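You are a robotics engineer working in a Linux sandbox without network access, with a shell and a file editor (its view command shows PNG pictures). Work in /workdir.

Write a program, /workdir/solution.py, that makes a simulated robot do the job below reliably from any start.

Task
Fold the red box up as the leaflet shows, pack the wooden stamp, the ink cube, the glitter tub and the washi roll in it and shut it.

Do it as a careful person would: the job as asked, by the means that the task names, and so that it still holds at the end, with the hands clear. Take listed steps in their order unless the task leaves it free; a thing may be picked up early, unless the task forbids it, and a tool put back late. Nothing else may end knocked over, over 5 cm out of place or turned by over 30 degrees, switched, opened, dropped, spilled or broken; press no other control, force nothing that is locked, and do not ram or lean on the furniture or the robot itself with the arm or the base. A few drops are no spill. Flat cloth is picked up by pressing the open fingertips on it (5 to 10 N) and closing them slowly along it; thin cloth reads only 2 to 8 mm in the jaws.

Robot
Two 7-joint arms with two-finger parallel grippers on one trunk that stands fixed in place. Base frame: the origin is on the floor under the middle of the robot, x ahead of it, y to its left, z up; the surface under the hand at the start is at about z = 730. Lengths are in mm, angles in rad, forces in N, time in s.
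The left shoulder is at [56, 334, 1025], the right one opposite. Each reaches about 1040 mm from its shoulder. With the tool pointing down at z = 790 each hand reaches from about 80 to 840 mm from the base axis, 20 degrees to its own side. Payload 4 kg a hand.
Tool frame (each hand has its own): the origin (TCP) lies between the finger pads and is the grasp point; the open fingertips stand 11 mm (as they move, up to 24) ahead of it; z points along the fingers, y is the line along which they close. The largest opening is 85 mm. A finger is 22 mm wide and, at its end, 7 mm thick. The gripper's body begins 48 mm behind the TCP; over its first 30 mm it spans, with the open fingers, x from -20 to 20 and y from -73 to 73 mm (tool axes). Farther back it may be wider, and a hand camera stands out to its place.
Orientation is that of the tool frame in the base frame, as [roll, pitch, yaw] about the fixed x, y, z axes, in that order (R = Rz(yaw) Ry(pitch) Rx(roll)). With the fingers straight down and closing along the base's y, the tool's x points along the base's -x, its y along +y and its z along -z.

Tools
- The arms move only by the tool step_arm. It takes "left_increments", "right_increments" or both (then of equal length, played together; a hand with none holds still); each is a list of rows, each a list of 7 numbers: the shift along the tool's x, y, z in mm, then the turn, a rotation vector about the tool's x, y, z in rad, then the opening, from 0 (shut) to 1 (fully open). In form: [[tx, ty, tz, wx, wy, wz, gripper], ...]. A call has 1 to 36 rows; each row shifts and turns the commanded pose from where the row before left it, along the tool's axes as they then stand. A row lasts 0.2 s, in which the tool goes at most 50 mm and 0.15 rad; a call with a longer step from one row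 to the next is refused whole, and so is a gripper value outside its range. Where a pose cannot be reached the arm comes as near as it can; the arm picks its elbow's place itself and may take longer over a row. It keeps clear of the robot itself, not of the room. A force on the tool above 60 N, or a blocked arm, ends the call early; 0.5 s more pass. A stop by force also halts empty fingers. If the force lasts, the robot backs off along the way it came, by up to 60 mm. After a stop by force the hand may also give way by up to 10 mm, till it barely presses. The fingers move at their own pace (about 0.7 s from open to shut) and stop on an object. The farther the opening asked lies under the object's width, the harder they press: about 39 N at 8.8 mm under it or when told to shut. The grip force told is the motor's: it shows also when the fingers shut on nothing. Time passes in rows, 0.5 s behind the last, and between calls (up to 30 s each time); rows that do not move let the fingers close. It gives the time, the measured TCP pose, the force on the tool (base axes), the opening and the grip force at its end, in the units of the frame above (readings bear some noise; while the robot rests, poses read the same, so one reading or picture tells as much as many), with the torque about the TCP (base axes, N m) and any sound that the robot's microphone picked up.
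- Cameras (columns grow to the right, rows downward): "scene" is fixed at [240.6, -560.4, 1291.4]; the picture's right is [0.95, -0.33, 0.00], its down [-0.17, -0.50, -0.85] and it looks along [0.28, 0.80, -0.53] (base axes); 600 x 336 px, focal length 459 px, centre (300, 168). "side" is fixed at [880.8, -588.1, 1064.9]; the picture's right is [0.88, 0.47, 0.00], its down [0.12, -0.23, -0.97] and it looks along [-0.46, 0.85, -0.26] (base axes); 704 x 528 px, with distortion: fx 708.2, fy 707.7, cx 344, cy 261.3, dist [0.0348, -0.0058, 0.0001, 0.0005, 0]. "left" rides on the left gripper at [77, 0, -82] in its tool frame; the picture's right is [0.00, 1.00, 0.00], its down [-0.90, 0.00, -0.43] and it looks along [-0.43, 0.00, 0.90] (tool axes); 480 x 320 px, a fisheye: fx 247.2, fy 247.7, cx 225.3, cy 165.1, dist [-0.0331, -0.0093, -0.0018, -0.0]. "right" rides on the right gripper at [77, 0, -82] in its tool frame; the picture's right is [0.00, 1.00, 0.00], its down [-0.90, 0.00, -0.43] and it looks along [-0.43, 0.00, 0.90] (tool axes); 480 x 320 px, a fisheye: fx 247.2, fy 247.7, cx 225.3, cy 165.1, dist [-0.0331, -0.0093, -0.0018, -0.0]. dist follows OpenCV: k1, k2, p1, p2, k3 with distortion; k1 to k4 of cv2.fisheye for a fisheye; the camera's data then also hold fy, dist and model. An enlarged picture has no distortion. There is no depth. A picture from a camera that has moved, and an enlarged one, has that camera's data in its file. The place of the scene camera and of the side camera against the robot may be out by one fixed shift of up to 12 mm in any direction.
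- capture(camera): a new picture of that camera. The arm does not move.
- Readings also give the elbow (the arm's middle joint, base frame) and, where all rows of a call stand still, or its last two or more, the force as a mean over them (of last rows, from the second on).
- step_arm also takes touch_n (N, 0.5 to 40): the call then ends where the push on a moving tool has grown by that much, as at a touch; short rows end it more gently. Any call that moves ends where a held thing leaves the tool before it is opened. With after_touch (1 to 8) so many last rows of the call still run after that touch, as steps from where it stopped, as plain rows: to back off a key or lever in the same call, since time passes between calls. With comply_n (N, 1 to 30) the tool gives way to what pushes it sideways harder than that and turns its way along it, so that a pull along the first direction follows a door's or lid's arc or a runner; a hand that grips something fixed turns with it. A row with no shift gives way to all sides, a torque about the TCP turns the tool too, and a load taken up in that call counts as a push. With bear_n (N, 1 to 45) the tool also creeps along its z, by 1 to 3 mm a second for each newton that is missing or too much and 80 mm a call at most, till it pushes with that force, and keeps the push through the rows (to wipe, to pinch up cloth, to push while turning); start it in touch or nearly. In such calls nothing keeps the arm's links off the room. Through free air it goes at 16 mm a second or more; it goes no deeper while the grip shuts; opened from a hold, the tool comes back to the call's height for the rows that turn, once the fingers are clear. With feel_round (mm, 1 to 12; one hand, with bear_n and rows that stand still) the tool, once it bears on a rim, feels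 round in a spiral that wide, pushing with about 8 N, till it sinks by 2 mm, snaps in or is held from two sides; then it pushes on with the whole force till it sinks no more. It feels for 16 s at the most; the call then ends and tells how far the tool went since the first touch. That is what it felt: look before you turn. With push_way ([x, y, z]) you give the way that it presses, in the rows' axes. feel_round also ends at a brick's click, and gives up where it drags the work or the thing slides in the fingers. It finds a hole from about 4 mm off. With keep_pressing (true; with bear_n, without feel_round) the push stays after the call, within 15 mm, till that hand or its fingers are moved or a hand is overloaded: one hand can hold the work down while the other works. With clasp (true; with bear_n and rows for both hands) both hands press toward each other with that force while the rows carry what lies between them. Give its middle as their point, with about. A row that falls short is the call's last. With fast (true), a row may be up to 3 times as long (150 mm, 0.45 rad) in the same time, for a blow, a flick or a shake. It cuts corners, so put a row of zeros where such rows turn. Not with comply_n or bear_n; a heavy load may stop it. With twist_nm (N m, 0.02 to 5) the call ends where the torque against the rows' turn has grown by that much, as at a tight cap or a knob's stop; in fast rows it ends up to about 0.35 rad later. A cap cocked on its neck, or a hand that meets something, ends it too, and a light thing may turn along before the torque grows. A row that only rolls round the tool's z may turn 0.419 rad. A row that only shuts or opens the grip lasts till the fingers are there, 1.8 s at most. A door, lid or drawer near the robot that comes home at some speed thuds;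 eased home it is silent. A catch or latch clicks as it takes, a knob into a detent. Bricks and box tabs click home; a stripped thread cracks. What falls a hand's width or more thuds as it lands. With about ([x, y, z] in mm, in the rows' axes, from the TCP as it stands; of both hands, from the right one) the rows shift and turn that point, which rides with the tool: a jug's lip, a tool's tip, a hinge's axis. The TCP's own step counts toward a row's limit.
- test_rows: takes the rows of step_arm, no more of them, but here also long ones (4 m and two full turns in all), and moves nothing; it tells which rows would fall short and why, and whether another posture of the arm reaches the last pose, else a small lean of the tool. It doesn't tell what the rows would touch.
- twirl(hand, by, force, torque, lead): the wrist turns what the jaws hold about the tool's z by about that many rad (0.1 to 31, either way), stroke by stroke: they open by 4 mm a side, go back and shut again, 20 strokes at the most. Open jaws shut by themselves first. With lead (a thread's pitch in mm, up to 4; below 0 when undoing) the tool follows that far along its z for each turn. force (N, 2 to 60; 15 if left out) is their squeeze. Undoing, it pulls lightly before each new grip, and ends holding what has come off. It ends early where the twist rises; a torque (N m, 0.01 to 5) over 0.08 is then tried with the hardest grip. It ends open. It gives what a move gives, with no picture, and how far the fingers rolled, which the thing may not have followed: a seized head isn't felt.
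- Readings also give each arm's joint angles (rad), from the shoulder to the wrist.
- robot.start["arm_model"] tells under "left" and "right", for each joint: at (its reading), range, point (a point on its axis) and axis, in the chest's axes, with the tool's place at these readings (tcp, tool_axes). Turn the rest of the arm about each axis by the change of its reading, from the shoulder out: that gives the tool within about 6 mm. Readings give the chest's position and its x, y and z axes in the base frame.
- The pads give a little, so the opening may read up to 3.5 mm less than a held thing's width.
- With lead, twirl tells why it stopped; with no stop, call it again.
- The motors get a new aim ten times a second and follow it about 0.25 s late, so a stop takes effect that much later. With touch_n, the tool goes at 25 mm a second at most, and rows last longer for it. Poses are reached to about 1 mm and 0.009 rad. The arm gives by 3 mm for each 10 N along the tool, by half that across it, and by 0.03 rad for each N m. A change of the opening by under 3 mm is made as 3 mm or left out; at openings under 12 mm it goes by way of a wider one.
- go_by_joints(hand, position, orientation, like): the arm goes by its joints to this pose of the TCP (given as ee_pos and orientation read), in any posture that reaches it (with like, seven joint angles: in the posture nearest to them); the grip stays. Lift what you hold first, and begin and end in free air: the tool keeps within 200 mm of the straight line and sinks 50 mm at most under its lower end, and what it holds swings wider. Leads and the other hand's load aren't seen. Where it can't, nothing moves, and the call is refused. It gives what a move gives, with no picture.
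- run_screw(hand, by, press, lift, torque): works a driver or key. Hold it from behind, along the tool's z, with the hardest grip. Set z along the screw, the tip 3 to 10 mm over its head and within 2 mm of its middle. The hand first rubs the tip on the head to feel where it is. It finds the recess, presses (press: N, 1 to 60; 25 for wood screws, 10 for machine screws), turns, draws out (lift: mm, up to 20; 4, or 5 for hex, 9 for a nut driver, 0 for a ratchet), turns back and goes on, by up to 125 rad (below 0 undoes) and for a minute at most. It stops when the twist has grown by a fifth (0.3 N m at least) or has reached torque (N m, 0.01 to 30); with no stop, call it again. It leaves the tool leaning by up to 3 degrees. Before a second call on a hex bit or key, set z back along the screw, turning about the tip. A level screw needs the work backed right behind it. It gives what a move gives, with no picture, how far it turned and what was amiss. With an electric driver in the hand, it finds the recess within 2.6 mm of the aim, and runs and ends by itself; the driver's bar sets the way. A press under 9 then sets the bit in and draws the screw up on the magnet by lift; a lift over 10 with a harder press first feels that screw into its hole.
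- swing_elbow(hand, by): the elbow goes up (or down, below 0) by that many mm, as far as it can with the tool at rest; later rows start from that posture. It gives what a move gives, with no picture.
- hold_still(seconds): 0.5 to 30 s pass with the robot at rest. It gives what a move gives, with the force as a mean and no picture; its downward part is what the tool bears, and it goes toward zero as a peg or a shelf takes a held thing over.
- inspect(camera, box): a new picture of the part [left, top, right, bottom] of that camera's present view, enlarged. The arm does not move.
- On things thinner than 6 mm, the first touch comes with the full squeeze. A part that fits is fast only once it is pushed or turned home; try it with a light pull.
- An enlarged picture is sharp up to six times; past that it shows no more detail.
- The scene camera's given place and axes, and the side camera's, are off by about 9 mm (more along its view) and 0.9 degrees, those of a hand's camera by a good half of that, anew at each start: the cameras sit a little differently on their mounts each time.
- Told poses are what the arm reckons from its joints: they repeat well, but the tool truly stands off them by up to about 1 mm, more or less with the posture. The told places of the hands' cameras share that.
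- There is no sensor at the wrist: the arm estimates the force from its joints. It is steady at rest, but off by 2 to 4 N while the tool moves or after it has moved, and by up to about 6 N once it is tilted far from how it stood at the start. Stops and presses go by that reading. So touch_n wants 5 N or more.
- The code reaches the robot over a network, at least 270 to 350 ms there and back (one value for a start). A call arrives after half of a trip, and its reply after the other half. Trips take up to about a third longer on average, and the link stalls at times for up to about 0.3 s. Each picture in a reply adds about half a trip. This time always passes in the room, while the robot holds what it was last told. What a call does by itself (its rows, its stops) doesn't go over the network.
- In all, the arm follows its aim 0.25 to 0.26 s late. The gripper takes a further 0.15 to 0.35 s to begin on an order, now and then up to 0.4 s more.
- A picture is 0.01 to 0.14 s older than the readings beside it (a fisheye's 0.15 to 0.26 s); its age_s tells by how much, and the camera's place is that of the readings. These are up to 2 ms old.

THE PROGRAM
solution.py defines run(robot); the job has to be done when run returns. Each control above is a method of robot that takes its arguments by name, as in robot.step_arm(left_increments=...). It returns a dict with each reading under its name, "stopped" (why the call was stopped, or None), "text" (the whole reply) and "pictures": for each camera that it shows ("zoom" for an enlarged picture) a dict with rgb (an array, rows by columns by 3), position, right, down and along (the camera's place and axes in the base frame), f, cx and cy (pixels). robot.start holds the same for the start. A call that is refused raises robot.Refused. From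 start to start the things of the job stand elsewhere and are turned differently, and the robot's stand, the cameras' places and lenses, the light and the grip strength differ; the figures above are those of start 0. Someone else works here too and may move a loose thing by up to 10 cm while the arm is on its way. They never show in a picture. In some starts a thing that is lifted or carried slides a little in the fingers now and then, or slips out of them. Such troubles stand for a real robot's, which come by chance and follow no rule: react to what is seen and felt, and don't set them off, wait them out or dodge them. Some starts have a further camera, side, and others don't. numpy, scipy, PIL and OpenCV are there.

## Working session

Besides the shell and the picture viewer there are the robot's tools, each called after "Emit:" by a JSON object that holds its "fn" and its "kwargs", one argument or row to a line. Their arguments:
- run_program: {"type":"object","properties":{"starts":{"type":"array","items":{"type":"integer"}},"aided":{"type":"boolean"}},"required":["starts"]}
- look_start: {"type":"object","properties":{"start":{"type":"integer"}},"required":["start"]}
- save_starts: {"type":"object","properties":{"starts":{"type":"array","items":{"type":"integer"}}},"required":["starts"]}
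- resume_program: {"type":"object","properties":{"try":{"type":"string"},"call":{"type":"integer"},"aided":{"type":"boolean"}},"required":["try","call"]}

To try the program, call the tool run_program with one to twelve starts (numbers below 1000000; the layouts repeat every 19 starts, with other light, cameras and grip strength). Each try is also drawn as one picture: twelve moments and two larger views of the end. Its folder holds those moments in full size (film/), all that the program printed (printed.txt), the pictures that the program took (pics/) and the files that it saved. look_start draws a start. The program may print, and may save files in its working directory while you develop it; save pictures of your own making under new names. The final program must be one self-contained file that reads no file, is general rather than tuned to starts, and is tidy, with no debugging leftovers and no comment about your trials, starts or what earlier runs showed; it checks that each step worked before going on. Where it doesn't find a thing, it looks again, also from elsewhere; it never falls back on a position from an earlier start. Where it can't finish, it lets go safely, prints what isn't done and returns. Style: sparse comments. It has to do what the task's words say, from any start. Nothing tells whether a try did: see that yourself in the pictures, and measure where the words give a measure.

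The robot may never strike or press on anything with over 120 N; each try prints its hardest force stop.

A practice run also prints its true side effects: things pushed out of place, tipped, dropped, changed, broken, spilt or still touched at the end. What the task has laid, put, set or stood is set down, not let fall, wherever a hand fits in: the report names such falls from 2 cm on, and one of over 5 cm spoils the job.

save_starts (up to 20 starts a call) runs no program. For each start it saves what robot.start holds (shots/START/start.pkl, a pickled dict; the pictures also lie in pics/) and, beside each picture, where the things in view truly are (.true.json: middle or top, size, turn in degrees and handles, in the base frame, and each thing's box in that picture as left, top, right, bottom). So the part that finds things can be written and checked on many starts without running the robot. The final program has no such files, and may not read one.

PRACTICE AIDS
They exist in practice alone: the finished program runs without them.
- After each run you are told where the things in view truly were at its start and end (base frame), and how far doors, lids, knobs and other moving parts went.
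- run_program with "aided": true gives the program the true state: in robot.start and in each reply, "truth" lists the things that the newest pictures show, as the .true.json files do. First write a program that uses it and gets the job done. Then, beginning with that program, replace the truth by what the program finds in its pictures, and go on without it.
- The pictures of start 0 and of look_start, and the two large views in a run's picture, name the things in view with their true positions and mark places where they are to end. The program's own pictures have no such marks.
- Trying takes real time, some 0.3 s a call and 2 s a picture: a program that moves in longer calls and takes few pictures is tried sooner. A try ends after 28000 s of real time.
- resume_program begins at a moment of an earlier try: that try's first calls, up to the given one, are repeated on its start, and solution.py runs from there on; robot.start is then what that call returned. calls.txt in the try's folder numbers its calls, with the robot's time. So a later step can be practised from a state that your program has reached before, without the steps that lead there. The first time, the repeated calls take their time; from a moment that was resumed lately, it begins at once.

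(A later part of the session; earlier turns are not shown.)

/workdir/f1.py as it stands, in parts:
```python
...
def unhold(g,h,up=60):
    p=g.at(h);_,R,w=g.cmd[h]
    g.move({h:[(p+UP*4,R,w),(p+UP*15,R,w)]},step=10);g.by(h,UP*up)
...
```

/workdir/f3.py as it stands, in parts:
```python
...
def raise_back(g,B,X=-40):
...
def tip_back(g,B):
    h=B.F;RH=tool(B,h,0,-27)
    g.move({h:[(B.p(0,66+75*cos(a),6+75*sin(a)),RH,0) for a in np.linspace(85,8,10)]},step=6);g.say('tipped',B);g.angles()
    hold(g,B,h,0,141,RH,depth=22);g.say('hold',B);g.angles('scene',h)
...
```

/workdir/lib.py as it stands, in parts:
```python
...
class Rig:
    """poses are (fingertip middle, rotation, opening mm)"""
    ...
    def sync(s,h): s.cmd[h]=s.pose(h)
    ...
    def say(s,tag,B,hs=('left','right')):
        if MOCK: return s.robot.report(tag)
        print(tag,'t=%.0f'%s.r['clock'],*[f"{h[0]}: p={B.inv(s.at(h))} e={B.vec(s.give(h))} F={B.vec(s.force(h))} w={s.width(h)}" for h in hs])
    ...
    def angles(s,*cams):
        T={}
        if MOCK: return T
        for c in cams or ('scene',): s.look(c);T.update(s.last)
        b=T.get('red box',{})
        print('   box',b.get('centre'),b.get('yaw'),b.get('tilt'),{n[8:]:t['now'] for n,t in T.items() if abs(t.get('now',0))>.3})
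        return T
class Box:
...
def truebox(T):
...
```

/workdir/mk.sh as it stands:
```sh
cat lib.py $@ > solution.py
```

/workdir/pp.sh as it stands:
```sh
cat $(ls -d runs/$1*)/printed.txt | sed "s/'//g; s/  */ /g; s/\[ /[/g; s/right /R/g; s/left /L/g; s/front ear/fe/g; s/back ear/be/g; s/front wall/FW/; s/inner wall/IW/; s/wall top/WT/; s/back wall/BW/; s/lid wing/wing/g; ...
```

```bash
cd /workdir && cat f1.py && echo ------- && cat f2.py && echo ------- && cat f3.py && echo ------ && cat e.py
```

```text
def tool(B,h,x=0,y=0):
    """hand leaning by x, y degrees toward the box's axes, camera on its own side"""
    return B.aim([-np.tan(rad(x)),-np.tan(rad(y)),-1],[-1 if h==B.F or B.away else 1,0,0])
def hold(g,B,h,x,y,R,push=(0,0,0),depth=19):
    z=2.6+low(R)
    g.move({h:[(B.p(x,y,z+6),R,0)]});g.go(h,B.p(x,y,z-depth)-B.d(push)*3,step=7)
    return g.at(h)
def unhold(g,h,up=60):
    p=g.at(h);_,R,w=g.cmd[h]
    g.move({h:[(p+UP*4,R,w),(p+UP*15,R,w)]},step=10);g.by(h,UP*up)
def drag(g,B,C):
    S={B.F:(0,-50),B.K:(0,180)}
    g.move({h:[(B.p(*v,60),g.cmd[h][1],0),(B.p(*v,8),g.cmd[h][1],0)] for h,v in S.items()})
    g.move({h:[(B.p(*v,-2),g.cmd[h][1],0)] for h,v in S.items()},step=5)
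    Bs=[Box(*(B.o+(C.o-B.o)*t)[:2],B.yaw+(C.yaw-B.yaw)*t,B.m) for t in np.linspace(0,1,8)[1:]]
    g.move({h:[(b.p(*v,-2),g.cmd[h][1],0) for b in Bs] for h,v in S.items()});g.say('drag',C)
    g.move({h:[(C.p(*v,8),g.cmd[h][1],0),(C.p(*v,90),g.cmd[h][1],0)] for h,v in S.items()})
def pry(g,w,edge,out,R,half,length,to,pre=7):
    """friction lift; returns the hinge point as felt"""
    c=out*half+UP*low(R)
    g.move({w:[(edge+c+out*7+UP*60,R,0),(edge+c+out*7+UP*5,R,0)]})
    g.move({w:[(edge+c+out*7-UP,R,0),(edge+c-out*(pre+2)-UP,R,0)]},step=5)
    if MOCK: hinge=edge-out*length
    else:
      for _ in range(3):
        e=g.give(w)@out;print('   pre',round(e,1),g.force(w),round((g.at(w)-edge-c)@out,1))
        if e>pre-.7: break
        g.by(w,-out*max(2,(pre-e)*1.4),step=4)
      hinge=edge+out*((g.at(w)-edge-c)@out-length)
    r=length-pre-1
    g.move({w:[(hinge+c+out*r*cos(a)+UP*(r*sin(a)+np.interp(a,[0,15,90],[-1,1,2])),R,0) for a in np.linspace(0,to,int(to/7)+1)]})
    return hinge
def crease(g,B,w,edge,out,R,length,to,wait=10,cam='scene'):
    half,wide=(11,11) if abs(R.apply([1,0,0])@out)>.7 else (7.5,13)
    hinge=pry(g,w,edge,out,R,half,length,85);g.say('pry',B);g.angles(cam)
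    c=hinge+out*half;k=length/48
    g.move({w:[(c+k*(out*r*cos(a)+UP*r*sin(a)),R,0) for a,r in ((70,42),(55,43),(40,46),(30,58))]})
    def at(a): return c+(out*(wide-half+length*cos(a))+UP*max(3,length*sin(a)-10) if a<90 else out*(length-10)*cos(a)+UP*(1.3+(length-10)*sin(a))),R,0
    g.move({w:[(c+out*(length+12)+UP*8*k,R,0)]+[at(a) for a in np.linspace(25,to,14)]});g.say('over',B);g.angles(cam)
    g.r=g.robot.hold_still(seconds=wait)
    g.move({w:[at(a) for a in np.linspace(to,55,9)]+[(c+out*35+UP*90,R,0)]})
def fold_side(g,B,s,to=140):
    w,h=(B.K,B.F) if s>0 else (B.F,B.K);R=tool(B,w);RH=tool(B,h,-s*12)
    g.move({w:[(B.p(s*148,0,90),R,0)],h:[(B.p(-s*38,0,90),RH,0)]})
    hold(g,B,h,-s*38,0,RH,[-s,0,0]);g.say('hold',B)
    crease(g,B,w,B.p(s*129.5,0,0),B.d(s,0,0),R,48,to);unhold(g,h)
def fold_ears(g,B,e,to=140):
    w,h=(B.K,B.F) if e>0 else (B.F,B.K)
    R=tool(B,w,0,e*8);RH=tool(B,h,0,-e*20)
    g.move({w:[(B.p(100,e*110,90),R,0)],h:[(B.p(0,-e*25,90),RH,0)]})
    hold(g,B,h,0,-e*25,RH,depth=14);g.say('hold',B)
    for s in (1,-1):
        def at(a,z=32):
            n=A([cos(a),sin(a)]);k=1.3+12*abs(n[0])+12*abs(n[1])
            return B.p(s*(86-38*sin(a)+k*n[0]),e*(68+38*cos(a)+k*n[1]),z),R,0
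        g.move({w:[at(-15,90),at(-15)]});g.move({w:[at(a) for a in np.linspace(-15,to,14)]});g.say('ear',B);g.angles()
        g.r=g.robot.hold_still(seconds=3)
        g.move({w:[at(a) for a in np.linspace(to,45,8)]+[at(45,90)]})
    unhold(g,h)
-------
FORK=[0.05,0.7,0.3,1.98,-1.13,1.12,1.06]
def fold_front(g,B,X=-45):
    w,h=B.F,B.K;out=B.d(0,-1,0);R=tool(B,w);RH=tool(B,h,0,24)
    g.move({w:[(B.p(0,-186,90),R,0)],h:[(B.p(0,42,90),RH,0)]})
    h0=hold(g,B,h,0,42,RH,[0,1,0]);g.say('hold',B)
    hinge=pry(g,w,B.p(0,-172,0),out,R,7.5,49,135);g.say('pry',B);g.angles()
    g.r=g.robot.hold_still(seconds=1)
    c=hinge+out*7.5
    g.move({w:[(c+out*r*cos(a)+UP*r*sin(a),R,0) for a,r in ((120,42),(100,44),(80,48),(60,58),(50,85))]});g.angles()
    d=(g.at(h)-h0)*[1,1,0];print(d,B.inv(hinge));B=Box(*(B.o+d)[:2],B.yaw,B.m)
    def fork(y,z,l,k): return B.p(X,y+cos(l)*k/2,z+sin(l)*k/2),tool(B,w,0,-l),k
    g.go(w,B.p(X,-170,120),w=32)
    g.joints(w,*fork(-175,110,45,32)[:2],FORK)
    g.move({w:[fork(-178,50,45,32),fork(-178,7,45,32)]})
    g.move({w:[fork(-125,6,45,32)]},step=10);g.say('in',B);g.angles('right')
    def arc(a): return fork(-71.5-44*cos(a)-1.3*sin(a),max(6,1.3+44*sin(a)-1.3*cos(a)),np.interp(a,[0,50,90],[45,40,15]),32)
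    g.move({w:[arc(a) for a in np.linspace(5,90,12)]+[fork(-72.3,28,0,32),fork(-72.3,20,0,18)]},step=6);g.say('up',B);g.angles()
    g.go(w,B.p(X,-67,20),R,0,step=4);g.r=g.robot.hold_still(seconds=1);g.say('pinch',B);g.angles()
    unhold(g,h);B=Box(*(B.o+B.d(0,B.inv(g.at(w))[1]+68.3,0))[:2],B.yaw,B.m)
    RP=RH
    g.move({h:[(B.p(40,20,80),RP,0),(B.p(60,-68,80),RP,0),(B.p(60,-68,62),RP,0)]});g.say('above',B)
    g.grip(w,14);g.go(w,B.p(X,-68,9),step=5);g.grip(w,9.5)
    g.go(h,B.p(60,-66,36),step=4);g.say('press',B);g.angles()
    g.grip(w,0);g.say('shut',B);unhold(g,h,30)
    return B
-------
LID=[0.35,0.6,0.3,1.75,-0.3,1.0,-0.1]
def raise_back(g,B,X=-40):
    w,h=B.K,B.F;out=B.d(0,1,0)
    g.go(w,B.p(30,200,130));Box.away=True;R=tool(B,w);RL=tool(B,w,0,28)
    g.joints(w,B.p(X,305,110),R,LID);g.say('j',B)
    hinge=pry(g,w,B.p(X,291,0),out,R,7.5,38,65);g.say('pry',B);g.angles()
    g.move({w:[(hinge+out*(7.5+r*cos(a))+UP*r*sin(a),R,0) for a,r in ((50,34),(35,40),(25,58))]});g.angles()
    g.go(w,B.p(X,310,8),RL)
    g.move({w:[(B.p(X,100+185*cos(a),max(6,185*sin(a))),RL,0) for a in np.linspace(0,75,12)]});g.say('up',B);g.angles()
    for t in (.5,1):
        g.go(w,B.p(X,148+(80-148)*t,179-147*t),step=20);g.say('slide',B);g.angles()
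    g.r=g.robot.hold_still(seconds=1)
    g.go(w,B.p(X,200,25),step=20);g.go(w,B.p(X,290,25));g.go(w,B.p(X,320,120),R);g.say('back',B);g.angles('scene',h)
    g.grip(h,35);g.by(h,UP*110);g.grip(h,0);g.joints(h,B.p(0,-20,170),tool(B,h),FAR);g.say('free',B)
def tip_back(g,B):
    h=B.F;RH=tool(B,h,0,-27)
    g.move({h:[(B.p(0,66+75*cos(a),6+75*sin(a)),RH,0) for a in np.linspace(85,8,10)]},step=6);g.say('tipped',B);g.angles()
    hold(g,B,h,0,141,RH,depth=22);g.say('hold',B);g.angles('scene',h)
def fold_lid(g,B):
    w,h=B.K,B.F;R=tool(B,w)
    for e,o,to in (((114.5,215),(1,0),160),((-114.5,215),(-1,0),160),((0,291),(0,1),170)):
        g.move({w:[(B.p(B.inv(g.at(w))[0],260,110),R,0),(B.p(e[0]+18*o[0],260,110),R,0)]})
        crease(g,B,w,B.p(*e,0),B.d(*o,0),R,38,to,cam=h);g.angles(h)
    g.go(w,B.p(0,330,120))
def tip_forward(g,B):
    h=B.F;RH=g.cmd[h][1];unhold(g,h,0)
    g.move({h:[(B.p(0,66+75*cos(a),6+75*sin(a)),RH,0) for a in np.linspace(15,85,10)]},step=6);g.say('let',B);g.angles()
    R=tool(B,h,0,-10)
    g.move({h:[(B.p(0,72-140*cos(a),140*sin(a)),R,0) for a in np.linspace(85,35,10)]},step=6);g.say('fwd',B);g.angles()
    g.by(h,UP*100);g.angles(h)
------
def run(robot):
    g=Rig(robot);B=Box(471,-32.5,180.7);w,h='left','right'
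    g.cmd[w]=(g.cmd[w][0],g.cmd[w][1],13);g.sync(w)
    g.go(w,B.p(-45,-68,9),step=5);g.say('low',B);g.angles()
    g.grip(w,9.5);g.say('9.5',B);g.angles()
    for z in (46,40,35):
        g.go(h,B.p(60,-66,z),step=4);g.say('press',B);print(g.r['left_grip_force']);g.angles()
    g.grip(w,0);g.r=g.robot.hold_still(seconds=1);g.say('shut',B);print(g.r['left_grip_force']);g.angles()
    g.by(h,UP*12,step=5)
    g.grip(w,40);g.angles();unhold(g,h,30);g.by(h,B.d(0,130,0));g.angles();g.by(w,UP*90);g.say('end',B)
    g.go(B.K,B.p(0,200,150));g.joints(B.K,B.p(0,250,150),tool(B,B.K),NEAR);g.joints(B.F,B.p(0,0,150),tool(B,B.F),FAR);T=g.angles()
    if T['red box front wall']['now']<85: return
    B=truebox(T)
    fold_wing(g,B,1);B=truebox(g.angles('left','right'))
    fold_wing(g,B,-1);B=truebox(g.angles('left','right'))
    fold_flap(g,B);B=truebox(g.angles('left','right'))
    raise_back(g,B);g.angles('left','scene')
```

```bash
cd /workdir && sed -n 95,125p runs/024_start2/calls.txt | cut -c1-200; sh pp.sh 024 | head -30; cat runs/022_start2/solution.py | tail -22; cat t.py
```

```text
95 220.5 s step_arm
96 220.8 s capture
97 222.8 s step_arm
98 223.8 s step_arm
99 224.2 s capture
100 226.3 s step_arm
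101 226.6 s capture
102 228.4 s step_arm
103 228.7 s capture
104 230.8 s step_arm
105 231.2 s capture
106 232.6 s step_arm
107 234.9 s step_arm
108 235.3 s capture
109 236.7 s step_arm
110 238.5 s hold_still
111 238.8 s capture
112 240.4 s step_arm
113 242.0 s step_arm
114 242.3 s capture
115 243.9 s step_arm
116 245.0 s step_arm
117 246.6 s step_arm
118 246.9 s capture
119 248.6 s step_arm
120 250.3 s step_arm
121 252.4 s go_by_joints
122 257.1 s go_by_joints
123 257.4 s capture
124 260.0 s step_arm
125 261.7 s step_arm
 ! stopped in row 3 (Lhand): the held thing Lthe tool; the commanded pose is now the measured one
low t=224 l: p=[-46. -68.3 10. ] e=[-1. -0.3 1. ] F=[-1. 0.8 3.6] w=13.6 r: p=[60.7 -65.1 60.8] e=[0. 0. 0.] F=[-2.1 -3.8 -0.3] w=0.0
 box [471, -29, 732.0] -179.0 0 {Lfe: 89.9, IW: 121.1, FW: 90.4, WT: 51.7, Rfe: 89.9, Lside: 87.8, Rside: 87.8, Rbe: 78.3, Lbe: 73.1}
9.5 t=226 l: p=[-45.1 -69.4 9.4] e=[-0.1 -1.4 0.4] F=[-0.5 -0.7 3.3] w=11.2 r: p=[60.7 -65.1 60.8] e=[0. 0. 0.] F=[-2. -3.9 -0.4] w=0.0
 box [470, -30, 731.0] -179.0 0 {Lfe: 89.9, IW: 120.7, FW: 90.5, WT: 55.9, Rfe: 89.9, Lside: 87.8, Rside: 87.8, Rbe: 78.3, Lbe: 73.1}
press t=228 l: p=[-45. -69.5 9.2] e=[-0. -1.5 0.2] F=[-0.9 -1.7 2.1] w=10.8 r: p=[59.7 -67.6 53. ] e=[-0.3 -1.6 7. ] F=[1.6 1.2 13.7] w=0.0
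4.2
 box [470, -30, 732.0] -179.0 0 {Lfe: 90, IW: 119.6, FW: 90.5, Rfe: 90, WT: 58.1, Lside: 87.9, Rside: 87.9, Rbe: 78.3, Lbe: 73.1, BW: -0.5}
 ! heard: click, click
press t=231 l: p=[-45. -69.7 9. ] e=[0. -1.7 0. ] F=[-0.5 -1.7 1.6] w=9.2 r: p=[59.5 -66.3 50. ] e=[-0.5 -0.3 10. ] F=[1.2 1.7 19. ] w=0.0
0.1
 box [470, -30, 734.0] -179.0 2 {Lfe: 89.6, IW: 98.6, FW: 89.6, Rfe: 89.6, WT: 81.7, Rside: 88.8, Lside: 88.8, Rbe: 78.3, Lbe: 73.1, BW: -1.0}
 ! stopped in row 1 (Lhand): the held thing Lthe tool; the commanded pose is now the measured one
press t=235 l: p=[-44.3 -70. 8.9] e=[0.7 -2. -0.1] F=[1.2 -2.8 -0.3] w=9.9 r: p=[58.7 -66.9 48.3] e=[-1.3 -0.9 13.3] F=[3.4 4.3 30.6] w=0.0
2.1
 box [470, -29, 732.0] -180.0 0 {Lfe: 89.6, IW: 89.8, FW: 89.6, Rfe: 89.6, WT: 90.7, Rside: 89.2, Lside: 89.2, Rbe: 78.3, Lbe: 73, BW: -0.6}
shut t=238 l: p=[-44.6 -70.5 9.1] e=[0.4 -2.4 -0.2] F=[-1. -2.2 0.1] w=9.7 r: p=[58.4 -67.1 48.1] e=[-1.6 -1.1 13.1] F=[3. 4.5 30. ] w=0.0
21.2
 box [470, -29, 732.0] -180.0 0 {Lfe: 89.6, IW: 89, FW: 89.5, Rfe: 89.6, WT: 91.6, Rside: 89.3, Lside: 89.3, Rbe: 78.3, Lbe: 73.0}
 box [470, -29, 732.0] 180.0 0 {Lfe: 89.6, IW: 88.8, FW: 89.4, Rfe: 89.6, WT: 91.7, Rside: 89.4, Lside: 89.4, Rbe: 78.3, Lbe: 73.0}
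 box [470, -29, 732.0] -180.0 0 {Lfe: 89.6, IW: 88.8, FW: 89.4, WT: 90.3, Lside: 89.4, Rbe: 78.3, Rfe: 89.6, Rside: 89.4, Lbe: 73.0}
end t=249 l: p=[-45.3 -68.1 101. ] e=[-0.3 -0.1 0.3] F=[-0.4 -0.5 0. ] w=40.5 r: p=[58.3 62.3 93. ] e=[0. -0.6 -1.1] F=[-2.5 -2.9 0.5] w=0.0
 box [470, -29, 732.0] -180.0 0 {WT: 90.3, IW: 88.8, FW: 89.4, Lside: 89.4, Rside: 89.4, Lfe: 89.6, Rfe: 89.6, Rbe: 78.3, Lbe: 73.0}
hold t=266 l: p=[-45.4 175.2 5.6] e=[-3.4 0.2 18.6] F=[4.2 -7.5 26. ] w=0.0 r: p=[133.2 229.4 100.2] e=[0.2 -0.6 0.2] F=[-1.7 -2.1 -1.3] w=0.0
 pre 7.8 [-13.5 2.1 8.4] -1.2
pry t=273 l: p=[-52.2 177.4 5.5] e=[-10.2 2.4 18.5] F=[-3.3 -1.9 21.9] w=0.0 r: p=[89.9 200.4 31.4] e=[1. 0.4 -0.4] F=[2.7 -1.4 2.2] w=0.0
 box [476, -32, 732.0] -180.0 0 {Rwing: 79, Lbe: 73, Rbe: 78.3, Lside: 89.4, Rside: 89.4, IW: 88.9}
over t=279 l: p=[-52.2 177.5 5.6] e=[-10.2 2.5 18.6] F=[-3.1 -2. 21.8] w=0.0 r: p=[57.9 199.8 12.4] e=[-2.1 -0.2 1.6] F=[-0.9 -0.2 6.1] w=0.0
 box [476, -32, 732.0] -180.0 0 {Rwing: 158.4, Lbe: 73, Rbe: 78.3, Lside: 89.4, Rside: 89.4, IW: 88.9}
 box [476, -32, 732.0] -180.0 0 {Rwing: 95.1, Lbe: 73, Rbe: 78.3, Lside: 89.4, Rside: 89.4, WT: 90.3}
    RL=tool(B,w,0,30)
    g.move({w:[(hinge+out*(7.5+r*cos(a))+UP*r*sin(a),R,0) for a,r in ((25,132),(15,138),(10,155))]});g.angles()
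    g.go(w,B.p(0,290,100));g.joints(w,B.p(0,290,100),RL,LID);g.go(w,B.p(0,275,8))
    g.move({w:[(B.p(0,100+135*cos(a),max(6,135*sin(a))),RL,0) for a in np.linspace(0,75,12)]});g.say('up',B);g.angles()
    for t in (.5,1):
        g.go(w,B.p(0,135+(78-135)*t,130-95*t),step=15);g.say('slide',B);g.angles()
    g.r=g.robot.hold_still(seconds=10)
    g.go(w,B.p(0,200,35),step=15);g.go(w,B.p(0,280,35));g.angles();unhold(g,h,80)
def run(robot):
    g=Rig(robot)
    B=truebox({t['name']:t for t in robot.start['truth']})
    g.joints('left',A([500,110,920.]),aim([0,0,-1],[1,0,0]),FAR)
    g.joints('right',A([400,-110,920.]),aim([0,0,-1],[-1,0,0]),NEAR)
    drag(g,B,Box(455,-45,180));B=gettrue(g)
    g.move({'left':[(B.p(-60,-60,120),g.cmd['left'][1],0)],'right':[(B.p(148,100,120),g.cmd['right'][1],0)]})
    fold_side(g,B,1);B=gettrue(g)
    fold_side(g,B,-1);B=gettrue(g)
    g.move({'left':[(B.p(-60,-100,120),g.cmd['left'][1],0)],'right':[(B.p(100,110,120),g.cmd['right'][1],0)]})
    fold_ears(g,B,1);B=gettrue(g)
    fold_ears(g,B,-1);B=gettrue(g)
    fold_front(g,B);g.q()
    g.go(B.K,B.p(0,200,150));g.joints(B.K,B.p(0,250,150),tool(B,B.K),NEAR);g.joints(B.F,B.p(0,0,150),tool(B,B.F),FAR);B=gettrue(g)
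from mock import *
for f in ('lib','f1','f2','f3'): exec(open(f+'.py').read())
r=Mock();g=Rig(r);B=Box(460,-35,180)
g.grip('left',0);g.grip('right',0)
g.joints('right',B.p(148,0,200),B.aim(-UP,[1,0,0]),NEAR);g.joints('left',B.p(-38,0,200),B.aim(-UP,[-1,0,0]),FAR);g.say('j',B)
fold_side(g,B,1);fold_side(g,B,-1);g.say('e',B)
fold_ears(g,B,1);fold_ears(g,B,-1);fold_front(g,B)
print('MARK')
raise_back(g,B);tip_back(g,B);fold_lid(g,B);tip_forward(g,B)
```

View /workdir/start0/pics/000_scene.png

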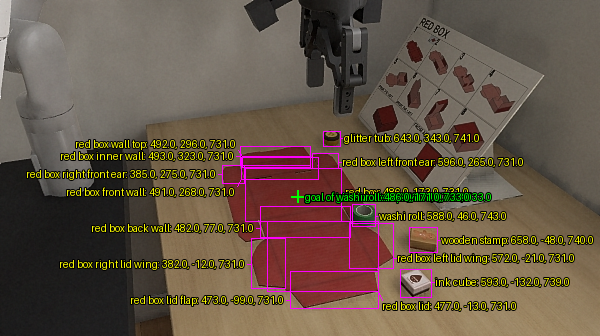

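```bash
cd /workdir && cat > e.py <<'EOF'
def run(robot):
    g=Rig(robot);B=Box(470,-29,180);w,h='left','right'
    g.cmd[w]=(g.cmd[w][0],g.cmd[w][1],0);g.cmd[h]=(g.cmd[h][0],g.cmd[h][1],0);g.sync(w);g.sync(h)
    unhold(g,h,30);g.say('start',B)
    raise_back(g,B);B=truebox(g.angles('scene','left'))
    tip_back(g,B)
EOF
sh mk.sh f1.py f2.py f3.py e.py; ls runs; ls runs/002_start0/pics runs/003_start0/pics 2>/dev/null | head -40; ls v
```

```text
002_start0
003_start0
004_start0
005_start2
006_start2
007_start2
008_start0
009_start2
010_start2
011_start2
012_start2
013_start2
014_start2
015_start2
016_start2
017_start2
018_start2
019_start2
020_start2
021_start2
022_start2
023_start2
024_start2
runs/002_start0/pics:
000_left.json
000_left.png
000_right.json
000_right.png
000_scene.json
000_scene.png
000_side.json
000_side.png
001_zoom.json
001_zoom.png
004_left.json
004_left.png
006_zoom.json
006_zoom.png
007_zoom.json
007_zoom.png
008_zoom.json
008_zoom.png
009_zoom.json
009_zoom.png
010_zoom.json
010_zoom.png
011_zoom.json
011_zoom.png
015_left.json
015_left.png
016_zoom.json
016_zoom.png
017_zoom.json
017_zoom.png
018_zoom.json
018_zoom.png

runs/003_start0/pics:
000_left.json
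000_left.png
000_right.json
000_right.png
000_scene.json
a.png
b.png
m.png
```

Emit:
{"fn": "resume_program", "kwargs": {
  "try": "024_start2",
  "call": 111,
  "aided": true
}}

```text
start 2: the program ran to its end; ended at 305 s after 37 calls; force stops 0; side effects: kitbox lid is still touched; kitbox is still touched; picture: runs/025_start2/film.png
truly, at the start (base frame, mm): red box middle [473.0, 32.0, 732.0], turned 177.0 degrees; wooden stamp middle [677.0, -115.0, 740.0], turned 57.0 degrees; red box inside top [473.0, 30.0, 733.0], turned 177.0 degrees; ink cube middle [658.0, 8.0, 739.0], turned -166.0 degrees; glitter tub middle [653.0, 254.0, 741.0], turned 74.0 degrees; washi roll middle [725.0, 47.0, 740.0], turned 58.0 degrees; red box left lid wing middle [558.0, -162.0, 731.0], turned to 0.0 degrees (shut 90.0, open 0.0); red box lid middle [463.0, -154.0, 731.0], turned to 0.1 degrees (shut 90.0, open 0.0); red box lid flap middle [459.0, -240.0, 731.0], turned to -0.0 degrees (shut 90.0, open 0.0); red box back wall middle [468.0, -64.0, 732.0], turned to -0.1 degrees (shut 90.0, open 0.0); red box left back ear middle [573.0, -69.0, 732.0], turned to -0.0 degrees (shut 90.0, open 0.0); red box right lid wing middle [368.0, -153.0, 731.0], turned to 0.0 degrees (shut 90.0, open 0.0); red box inner wall middle [480.0, 182.0, 732.0], turned to 0.0 degrees (shut 90.0, open 0.0); red box wall top middle [479.0, 155.0, 732.0], turned to 0.0 degrees (shut 90.0, open 0.0); red box front wall middle [477.0, 127.0, 732.0], turned to -0.0 degrees (shut 90.0, open 0.0); red box right back ear middle [363.0, -58.0, 732.0], turned to -0.0 degrees (shut 90.0, open 0.0)
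truly, at the end (base frame, mm): red box middle [472.0, -51.0, 796.0], turned -179.0 degrees; wooden stamp middle [677.0, -115.0, 740.0], turned 57.0 degrees; red box inside top [472.0, -53.0, 796.0], turned -179.0 degrees; ink cube middle [658.0, 8.0, 739.0], turned -166.0 degrees; glitter tub middle [653.0, 254.0, 741.0], turned 74.0 degrees; washi roll middle [725.0, 47.0, 740.0], turned 58.0 degrees; red box back wall middle [473.0, -132.0, 745.0], turned to -1.2 degrees (shut 90.0, open 0.0); red box lid middle [474.0, -219.0, 731.0], turned to 33.4 degrees (shut 90.0, open 0.0); red box left back ear middle [529.0, -128.0, 776.0], turned to 72.8 degrees (shut 90.0, open 0.0); red box right back ear middle [418.0, -127.0, 777.0], turned to 78.0 degrees (shut 90.0, open 0.0); red box left lid wing middle [569.0, -220.0, 732.0], turned to 0.2 degrees (shut 90.0, open 0.0); red box right lid wing middle [379.0, -223.0, 732.0], turned to 0.3 degrees (shut 90.0, open 0.0); red box left side middle [554.0, -63.0, 816.0], turned to 89.5 degrees (shut 90.0, open 0.0); red box right side middle [390.0, -65.0, 816.0], turned to 89.5 degrees (shut 90.0, open 0.0); red box lid flap middle [475.0, -303.0, 739.0], turned to 24.0 degrees (shut 90.0, open 0.0); red box inner wall middle [471.0, -9.0, 851.0], turned to 89.6 degrees (shut 90.0, open 0.0)
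truly, parts that move: red box left lid wing turns from 90 (shut) to 0 (open) degrees: 0 at the start, -1.2 to 0.2 on the way, 0.2 at the end; red box lid turns from 90 (shut) to 0 (open) degrees: 0.1 at the start, -0 to 136 on the way, 33.4 at the end; red box lid flap turns from 90 (shut) to 0 (open) degrees: -0 at the start, -0 to 51.7 on the way, 24 at the end; red box back wall turns from 90 (shut) to 0 (open) degrees: -0.1 at the start, -1.5 to -0 on the way, -1.2 at the end; red box left back ear turns from 90 (shut) to 0 (open) degrees: -0 at the start, -0 to 90.5 on the way, 72.8 at the end; red box right lid wing turns from 90 (shut) to 0 (open) degrees: 0 at the start, -1.2 to 0.3 on the way, 0.3 at the end; red box inner wall turns from 90 (shut) to 0 (open) degrees: 0 at the start, 0 to 122.1 on the way, 89.6 at the end; red box wall top turns from 90 (shut) to 0 (open) degrees: 0 at the start, 0 to 91.8 on the way, 89.6 at the end
-1.8] w=0.0
   box [471.0, -32.0, 732.0] -179.0 0 {'left front ear': 89.7, 'front wall': 90.2, 'inner wall': 89.3, 'wall top': 91.3, 'lid flap': 31.3, 'left side': 89.3, 'right front ear': 89.7, 'lid': 62.9, 'right side': 89.4}
slide t=269 l: p=[-45.6 -65.4   9.1] e=[-0.8  1.9  0. ] F=[-0.2  0.2  0.6] w=9.2 r: p=[-39.7 114.  105. ] e=[ 0.3 -0.  -0.5] F=[-2.1 -1.6  0.8] w=0.0
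   box [471.0, -31.0, 732.0] -179.0 0 {'left front ear': 89.6, 'front wall': 89.8, 'inner wall': 89.4, 'wall top': 91.2, 'lid flap': 24.3, 'lid': 92.5, 'left side': 89.3, 'right front ear': 89.6, 'left back ear': 73.1}
slide t=272 l: p=[-45.6 -66.5   9.1] e=[-0.8  0.9  0. ] F=[-1.7 -1.1  1. ] w=9.2 r: p=[-41.   82.7  41.1] e=[-1.   2.7  9.1] F=[ 2.8  6.3 18.9] w=0.0
   box [472.0, -31.0, 732.0] -179.0 0 {'left front ear': 89.6, 'lid': 136.0, 'front wall': 90.0, 'inner wall': 89.4, 'left back ear': 90.4, 'wall top': 91.2, 'left lid wing': -1.1, 'left side': 89.4, 'right front ear': 89.6}
back t=280 l: p=[-45.3 -65.6   9. ] e=[-0.4  1.7 -0.1] F=[-1.2  0.9  1.3] w=9.2 r: p=[-40.1 320.  120.5] e=[-0.1  0.   0.5] F=[-1.4 -0.3  0. ] w=0.0
   box [472.0, -32.0, 732.0] -179.0 0 {'left front ear': 89.6, 'front wall': 89.8, 'inner wall': 89.4, 'wall top': 91.2, 'left side': 89.5, 'right front ear': 89.6, 'right side': 89.5, 'left back ear': 73.3, 'lid flap': 24.1}
free t=290 l: p=[ -0.4 -20.  169.8] e=[-0.4 -0.  -0.2] F=[-0.1 -0.  -0.6] w=0.0 r: p=[-40.1 320.2 120.5] e=[-0.1  0.2  0.5] F=[-1.4 -0.6 -1.3] w=0.0
   box [472.0, -31.0, 732.0] -179.0 0 {'wall top': 89.6, 'lid flap': 24.1, 'inner wall': 89.6, 'front wall': 89.4, 'right front ear': 89.6, 'left front ear': 89.6, 'right side': 89.5, 'left side': 89.5, 'lid': 72.6, 'right back ear': 78.5, 'left back ear': 73.2}
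tipped t=301 l: p=[  0.  140.8  16.2] e=[ 0.   0.5 -0.2] F=[-0.4  0.7  1.9] w=0.0 r: p=[-32.5 318.8 120.6] e=[-0.1  0.2  0.6] F=[-1.4 -1.6 -1. ] w=0.0
   box [472.0, -33.0, 747.0] -179.0 7 {'back wall': -1.5, 'lid': 38.3, 'left back ear': 73.2, 'right back ear': 78.4, 'lid flap': 24.1, 'left lid wing': -1.2, 'right lid wing': -1.2, 'left side': 89.5, 'right side': 89.5, 'inner wall': 89.6}
hold t=304 l: p=[  0.  142.    4.8] e=[ 0.   1.  20.8] F=[  7.4 -10.3  34.8] w=0.0 r: p=[-31.9 318.4 121. ] e=[ 0.5 -0.2  1. ] F=[-1.4 -1.5 -0.9] w=0.0
   box [472.0, -51.0, 796.0] -179.0 32 {'back wall': -1.2, 'lid': 33.4, 'left back ear': 72.8, 'right back ear': 78.0, 'left side': 89.5, 'right side': 89.5, 'lid flap': 24.0, 'inner wall': 89.6}
```

```bash
cd /workdir && sh pp.sh 025 260
```

```text
start t=242 l: p=[-45.4 -64.9 9.2] e=[-0.5 2.5 0.1] F=[-0.3 0.3 -0.8] w=9.7 r: p=[59.6 -62.6 78.5] e=[1.1 0.4 -14.5] F=[-2. -2.8 -1.1] w=0.0
j t=252 l: p=[-45.5 -65.2 9.2] e=[-0.6 2.2 0.1] F=[-1. 1.1 0.2] w=9.2 r: p=[-39.5 305.4 109.9] e=[0.5 0.4 -0.1] F=[-1.1 -0.7 -0.3] w=0.0
 pre 5.8 [1.3 -8.1 2.2] -3.2
 pre 6.5 [2.3 -8.9 1.3] -4.5
pry t=260 l: p=[-46.8 -74.5 9.2] e=[-1.9 -7.2 0. ] F=[-0.2 -11.5 1.9] w=9.7 r: p=[-40.9 274.5 31.9] e=[-0.9 5.8 3.1] F=[-0.4 9.1 6.4] w=0.0
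 box [473, -22, 731.0] -179.0 0 {Lfe: 90, IW: 89.2, FW: 90.5, WT: 91.4, flap: 51.7, Lside: 89.4, Rfe: 90, Rside: 89.4}
 box [471, -32, 732.0] -180.0 0 {Lfe: 89.6, FW: 89.8, IW: 89.3, WT: 91.3, flap: 23.9, Lside: 89.4, Rfe: 89.6, Rside: 89.4}
up t=267 l: p=[-45.6 -65.3 9.2] e=[-0.7 2.1 0.1] F=[-0.2 -1.4 0. ] w=9.2 r: p=[-40.3 148. 179. ] e=[-0.3 0.1 0.3] F=[-2.6 -1.3 -1.8] w=0.0
 box [471, -32, 732.0] -179.0 0 {Lfe: 89.7, FW: 90.2, IW: 89.3, WT: 91.3, flap: 31.3, Lside: 89.3, Rfe: 89.7, lid: 62.9, Rside: 89.4}
slide t=269 l: p=[-45.6 -65.4 9.1] e=[-0.8 1.9 0. ] F=[-0.2 0.2 0.6] w=9.2 r: p=[-39.7 114. 105. ] e=[0.3 -0. -0.5] F=[-2.1 -1.6 0.8] w=0.0
 box [471, -31, 732.0] -179.0 0 {Lfe: 89.6, FW: 89.8, IW: 89.4, WT: 91.2, flap: 24.3, lid: 92.5, Lside: 89.3, Rfe: 89.6, Lbe: 73.1}
slide t=272 l: p=[-45.6 -66.5 9.1] e=[-0.8 0.9 0. ] F=[-1.7 -1.1 1. ] w=9.2 r: p=[-41. 82.7 41.1] e=[-1. 2.7 9.1] F=[2.8 6.3 18.9] w=0.0
 box [472, -31, 732.0] -179.0 0 {Lfe: 89.6, lid: 136, FW: 90, IW: 89.4, Lbe: 90.4, WT: 91.2, Lwing: -1.1, Lside: 89.4, Rfe: 89.6}
back t=280 l: p=[-45.3 -65.6 9. ] e=[-0.4 1.7 -0.1] F=[-1.2 0.9 1.3] w=9.2 r: p=[-40.1 320. 120.5] e=[-0.1 0. 0.5] F=[-1.4 -0.3 0. ] w=0.0
 box [472, -32, 732.0] -179.0 0 {Lfe: 89.6, FW: 89.8, IW: 89.4, WT: 91.2, Lside: 89.5, Rfe: 89.6, Rside: 89.5, Lbe: 73.3, flap: 24.1}
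free t=290 l: p=[-0.4 -20. 169.8] e=[-0.4 -0. -0.2] F=[-0.1 -0. -0.6] w=0.0 r: p=[-40.1 320.2 120.5] e=[-0.1 0.2 0.5] F=[-1.4 -0.6 -1.3] w=0.0
 box [472, -31, 732.0] -179.0 0 {WT: 89.6, flap: 24.1, IW: 89.6, FW: 89.4, Rfe: 89.6, Lfe: 89.6, Rside: 89.5, Lside: 89.5, lid: 72.6, Rbe: 78.5, Lbe: 73.2}
tipped t=301 l: p=[0. 140.8 16.2] e=[0. 0.5 -0.2] F=[-0.4 0.7 1.9] w=0.0 r: p=[-32.5 318.8 120.6] e=[-0.1 0.2 0.6] F=[-1.4 -1.6 -1. ] w=0.0
 box [472, -33, 747.0] -179.0 7 {BW: -1.5, lid: 38.3, Lbe: 73.2, Rbe: 78.4, flap: 24.1, Lwing: -1.2, Rwing: -1.2, Lside: 89.5, Rside: 89.5, IW: 89.6}
hold t=304 l: p=[0. 142. 4.8] e=[0. 1. 20.8] F=[7.4 -10.3 34.8] w=0.0 r: p=[-31.9 318.4 121. ] e=[0.5 -0.2 1. ] F=[-1.4 -1.5 -0.9] w=0.0
 box [472, -51, 796.0] -179.0 32 {BW: -1.2, lid: 33.4, Lbe: 72.8, Rbe: 78, Lside: 89.5, Rside: 89.5, flap: 24, IW: 89.6}
```

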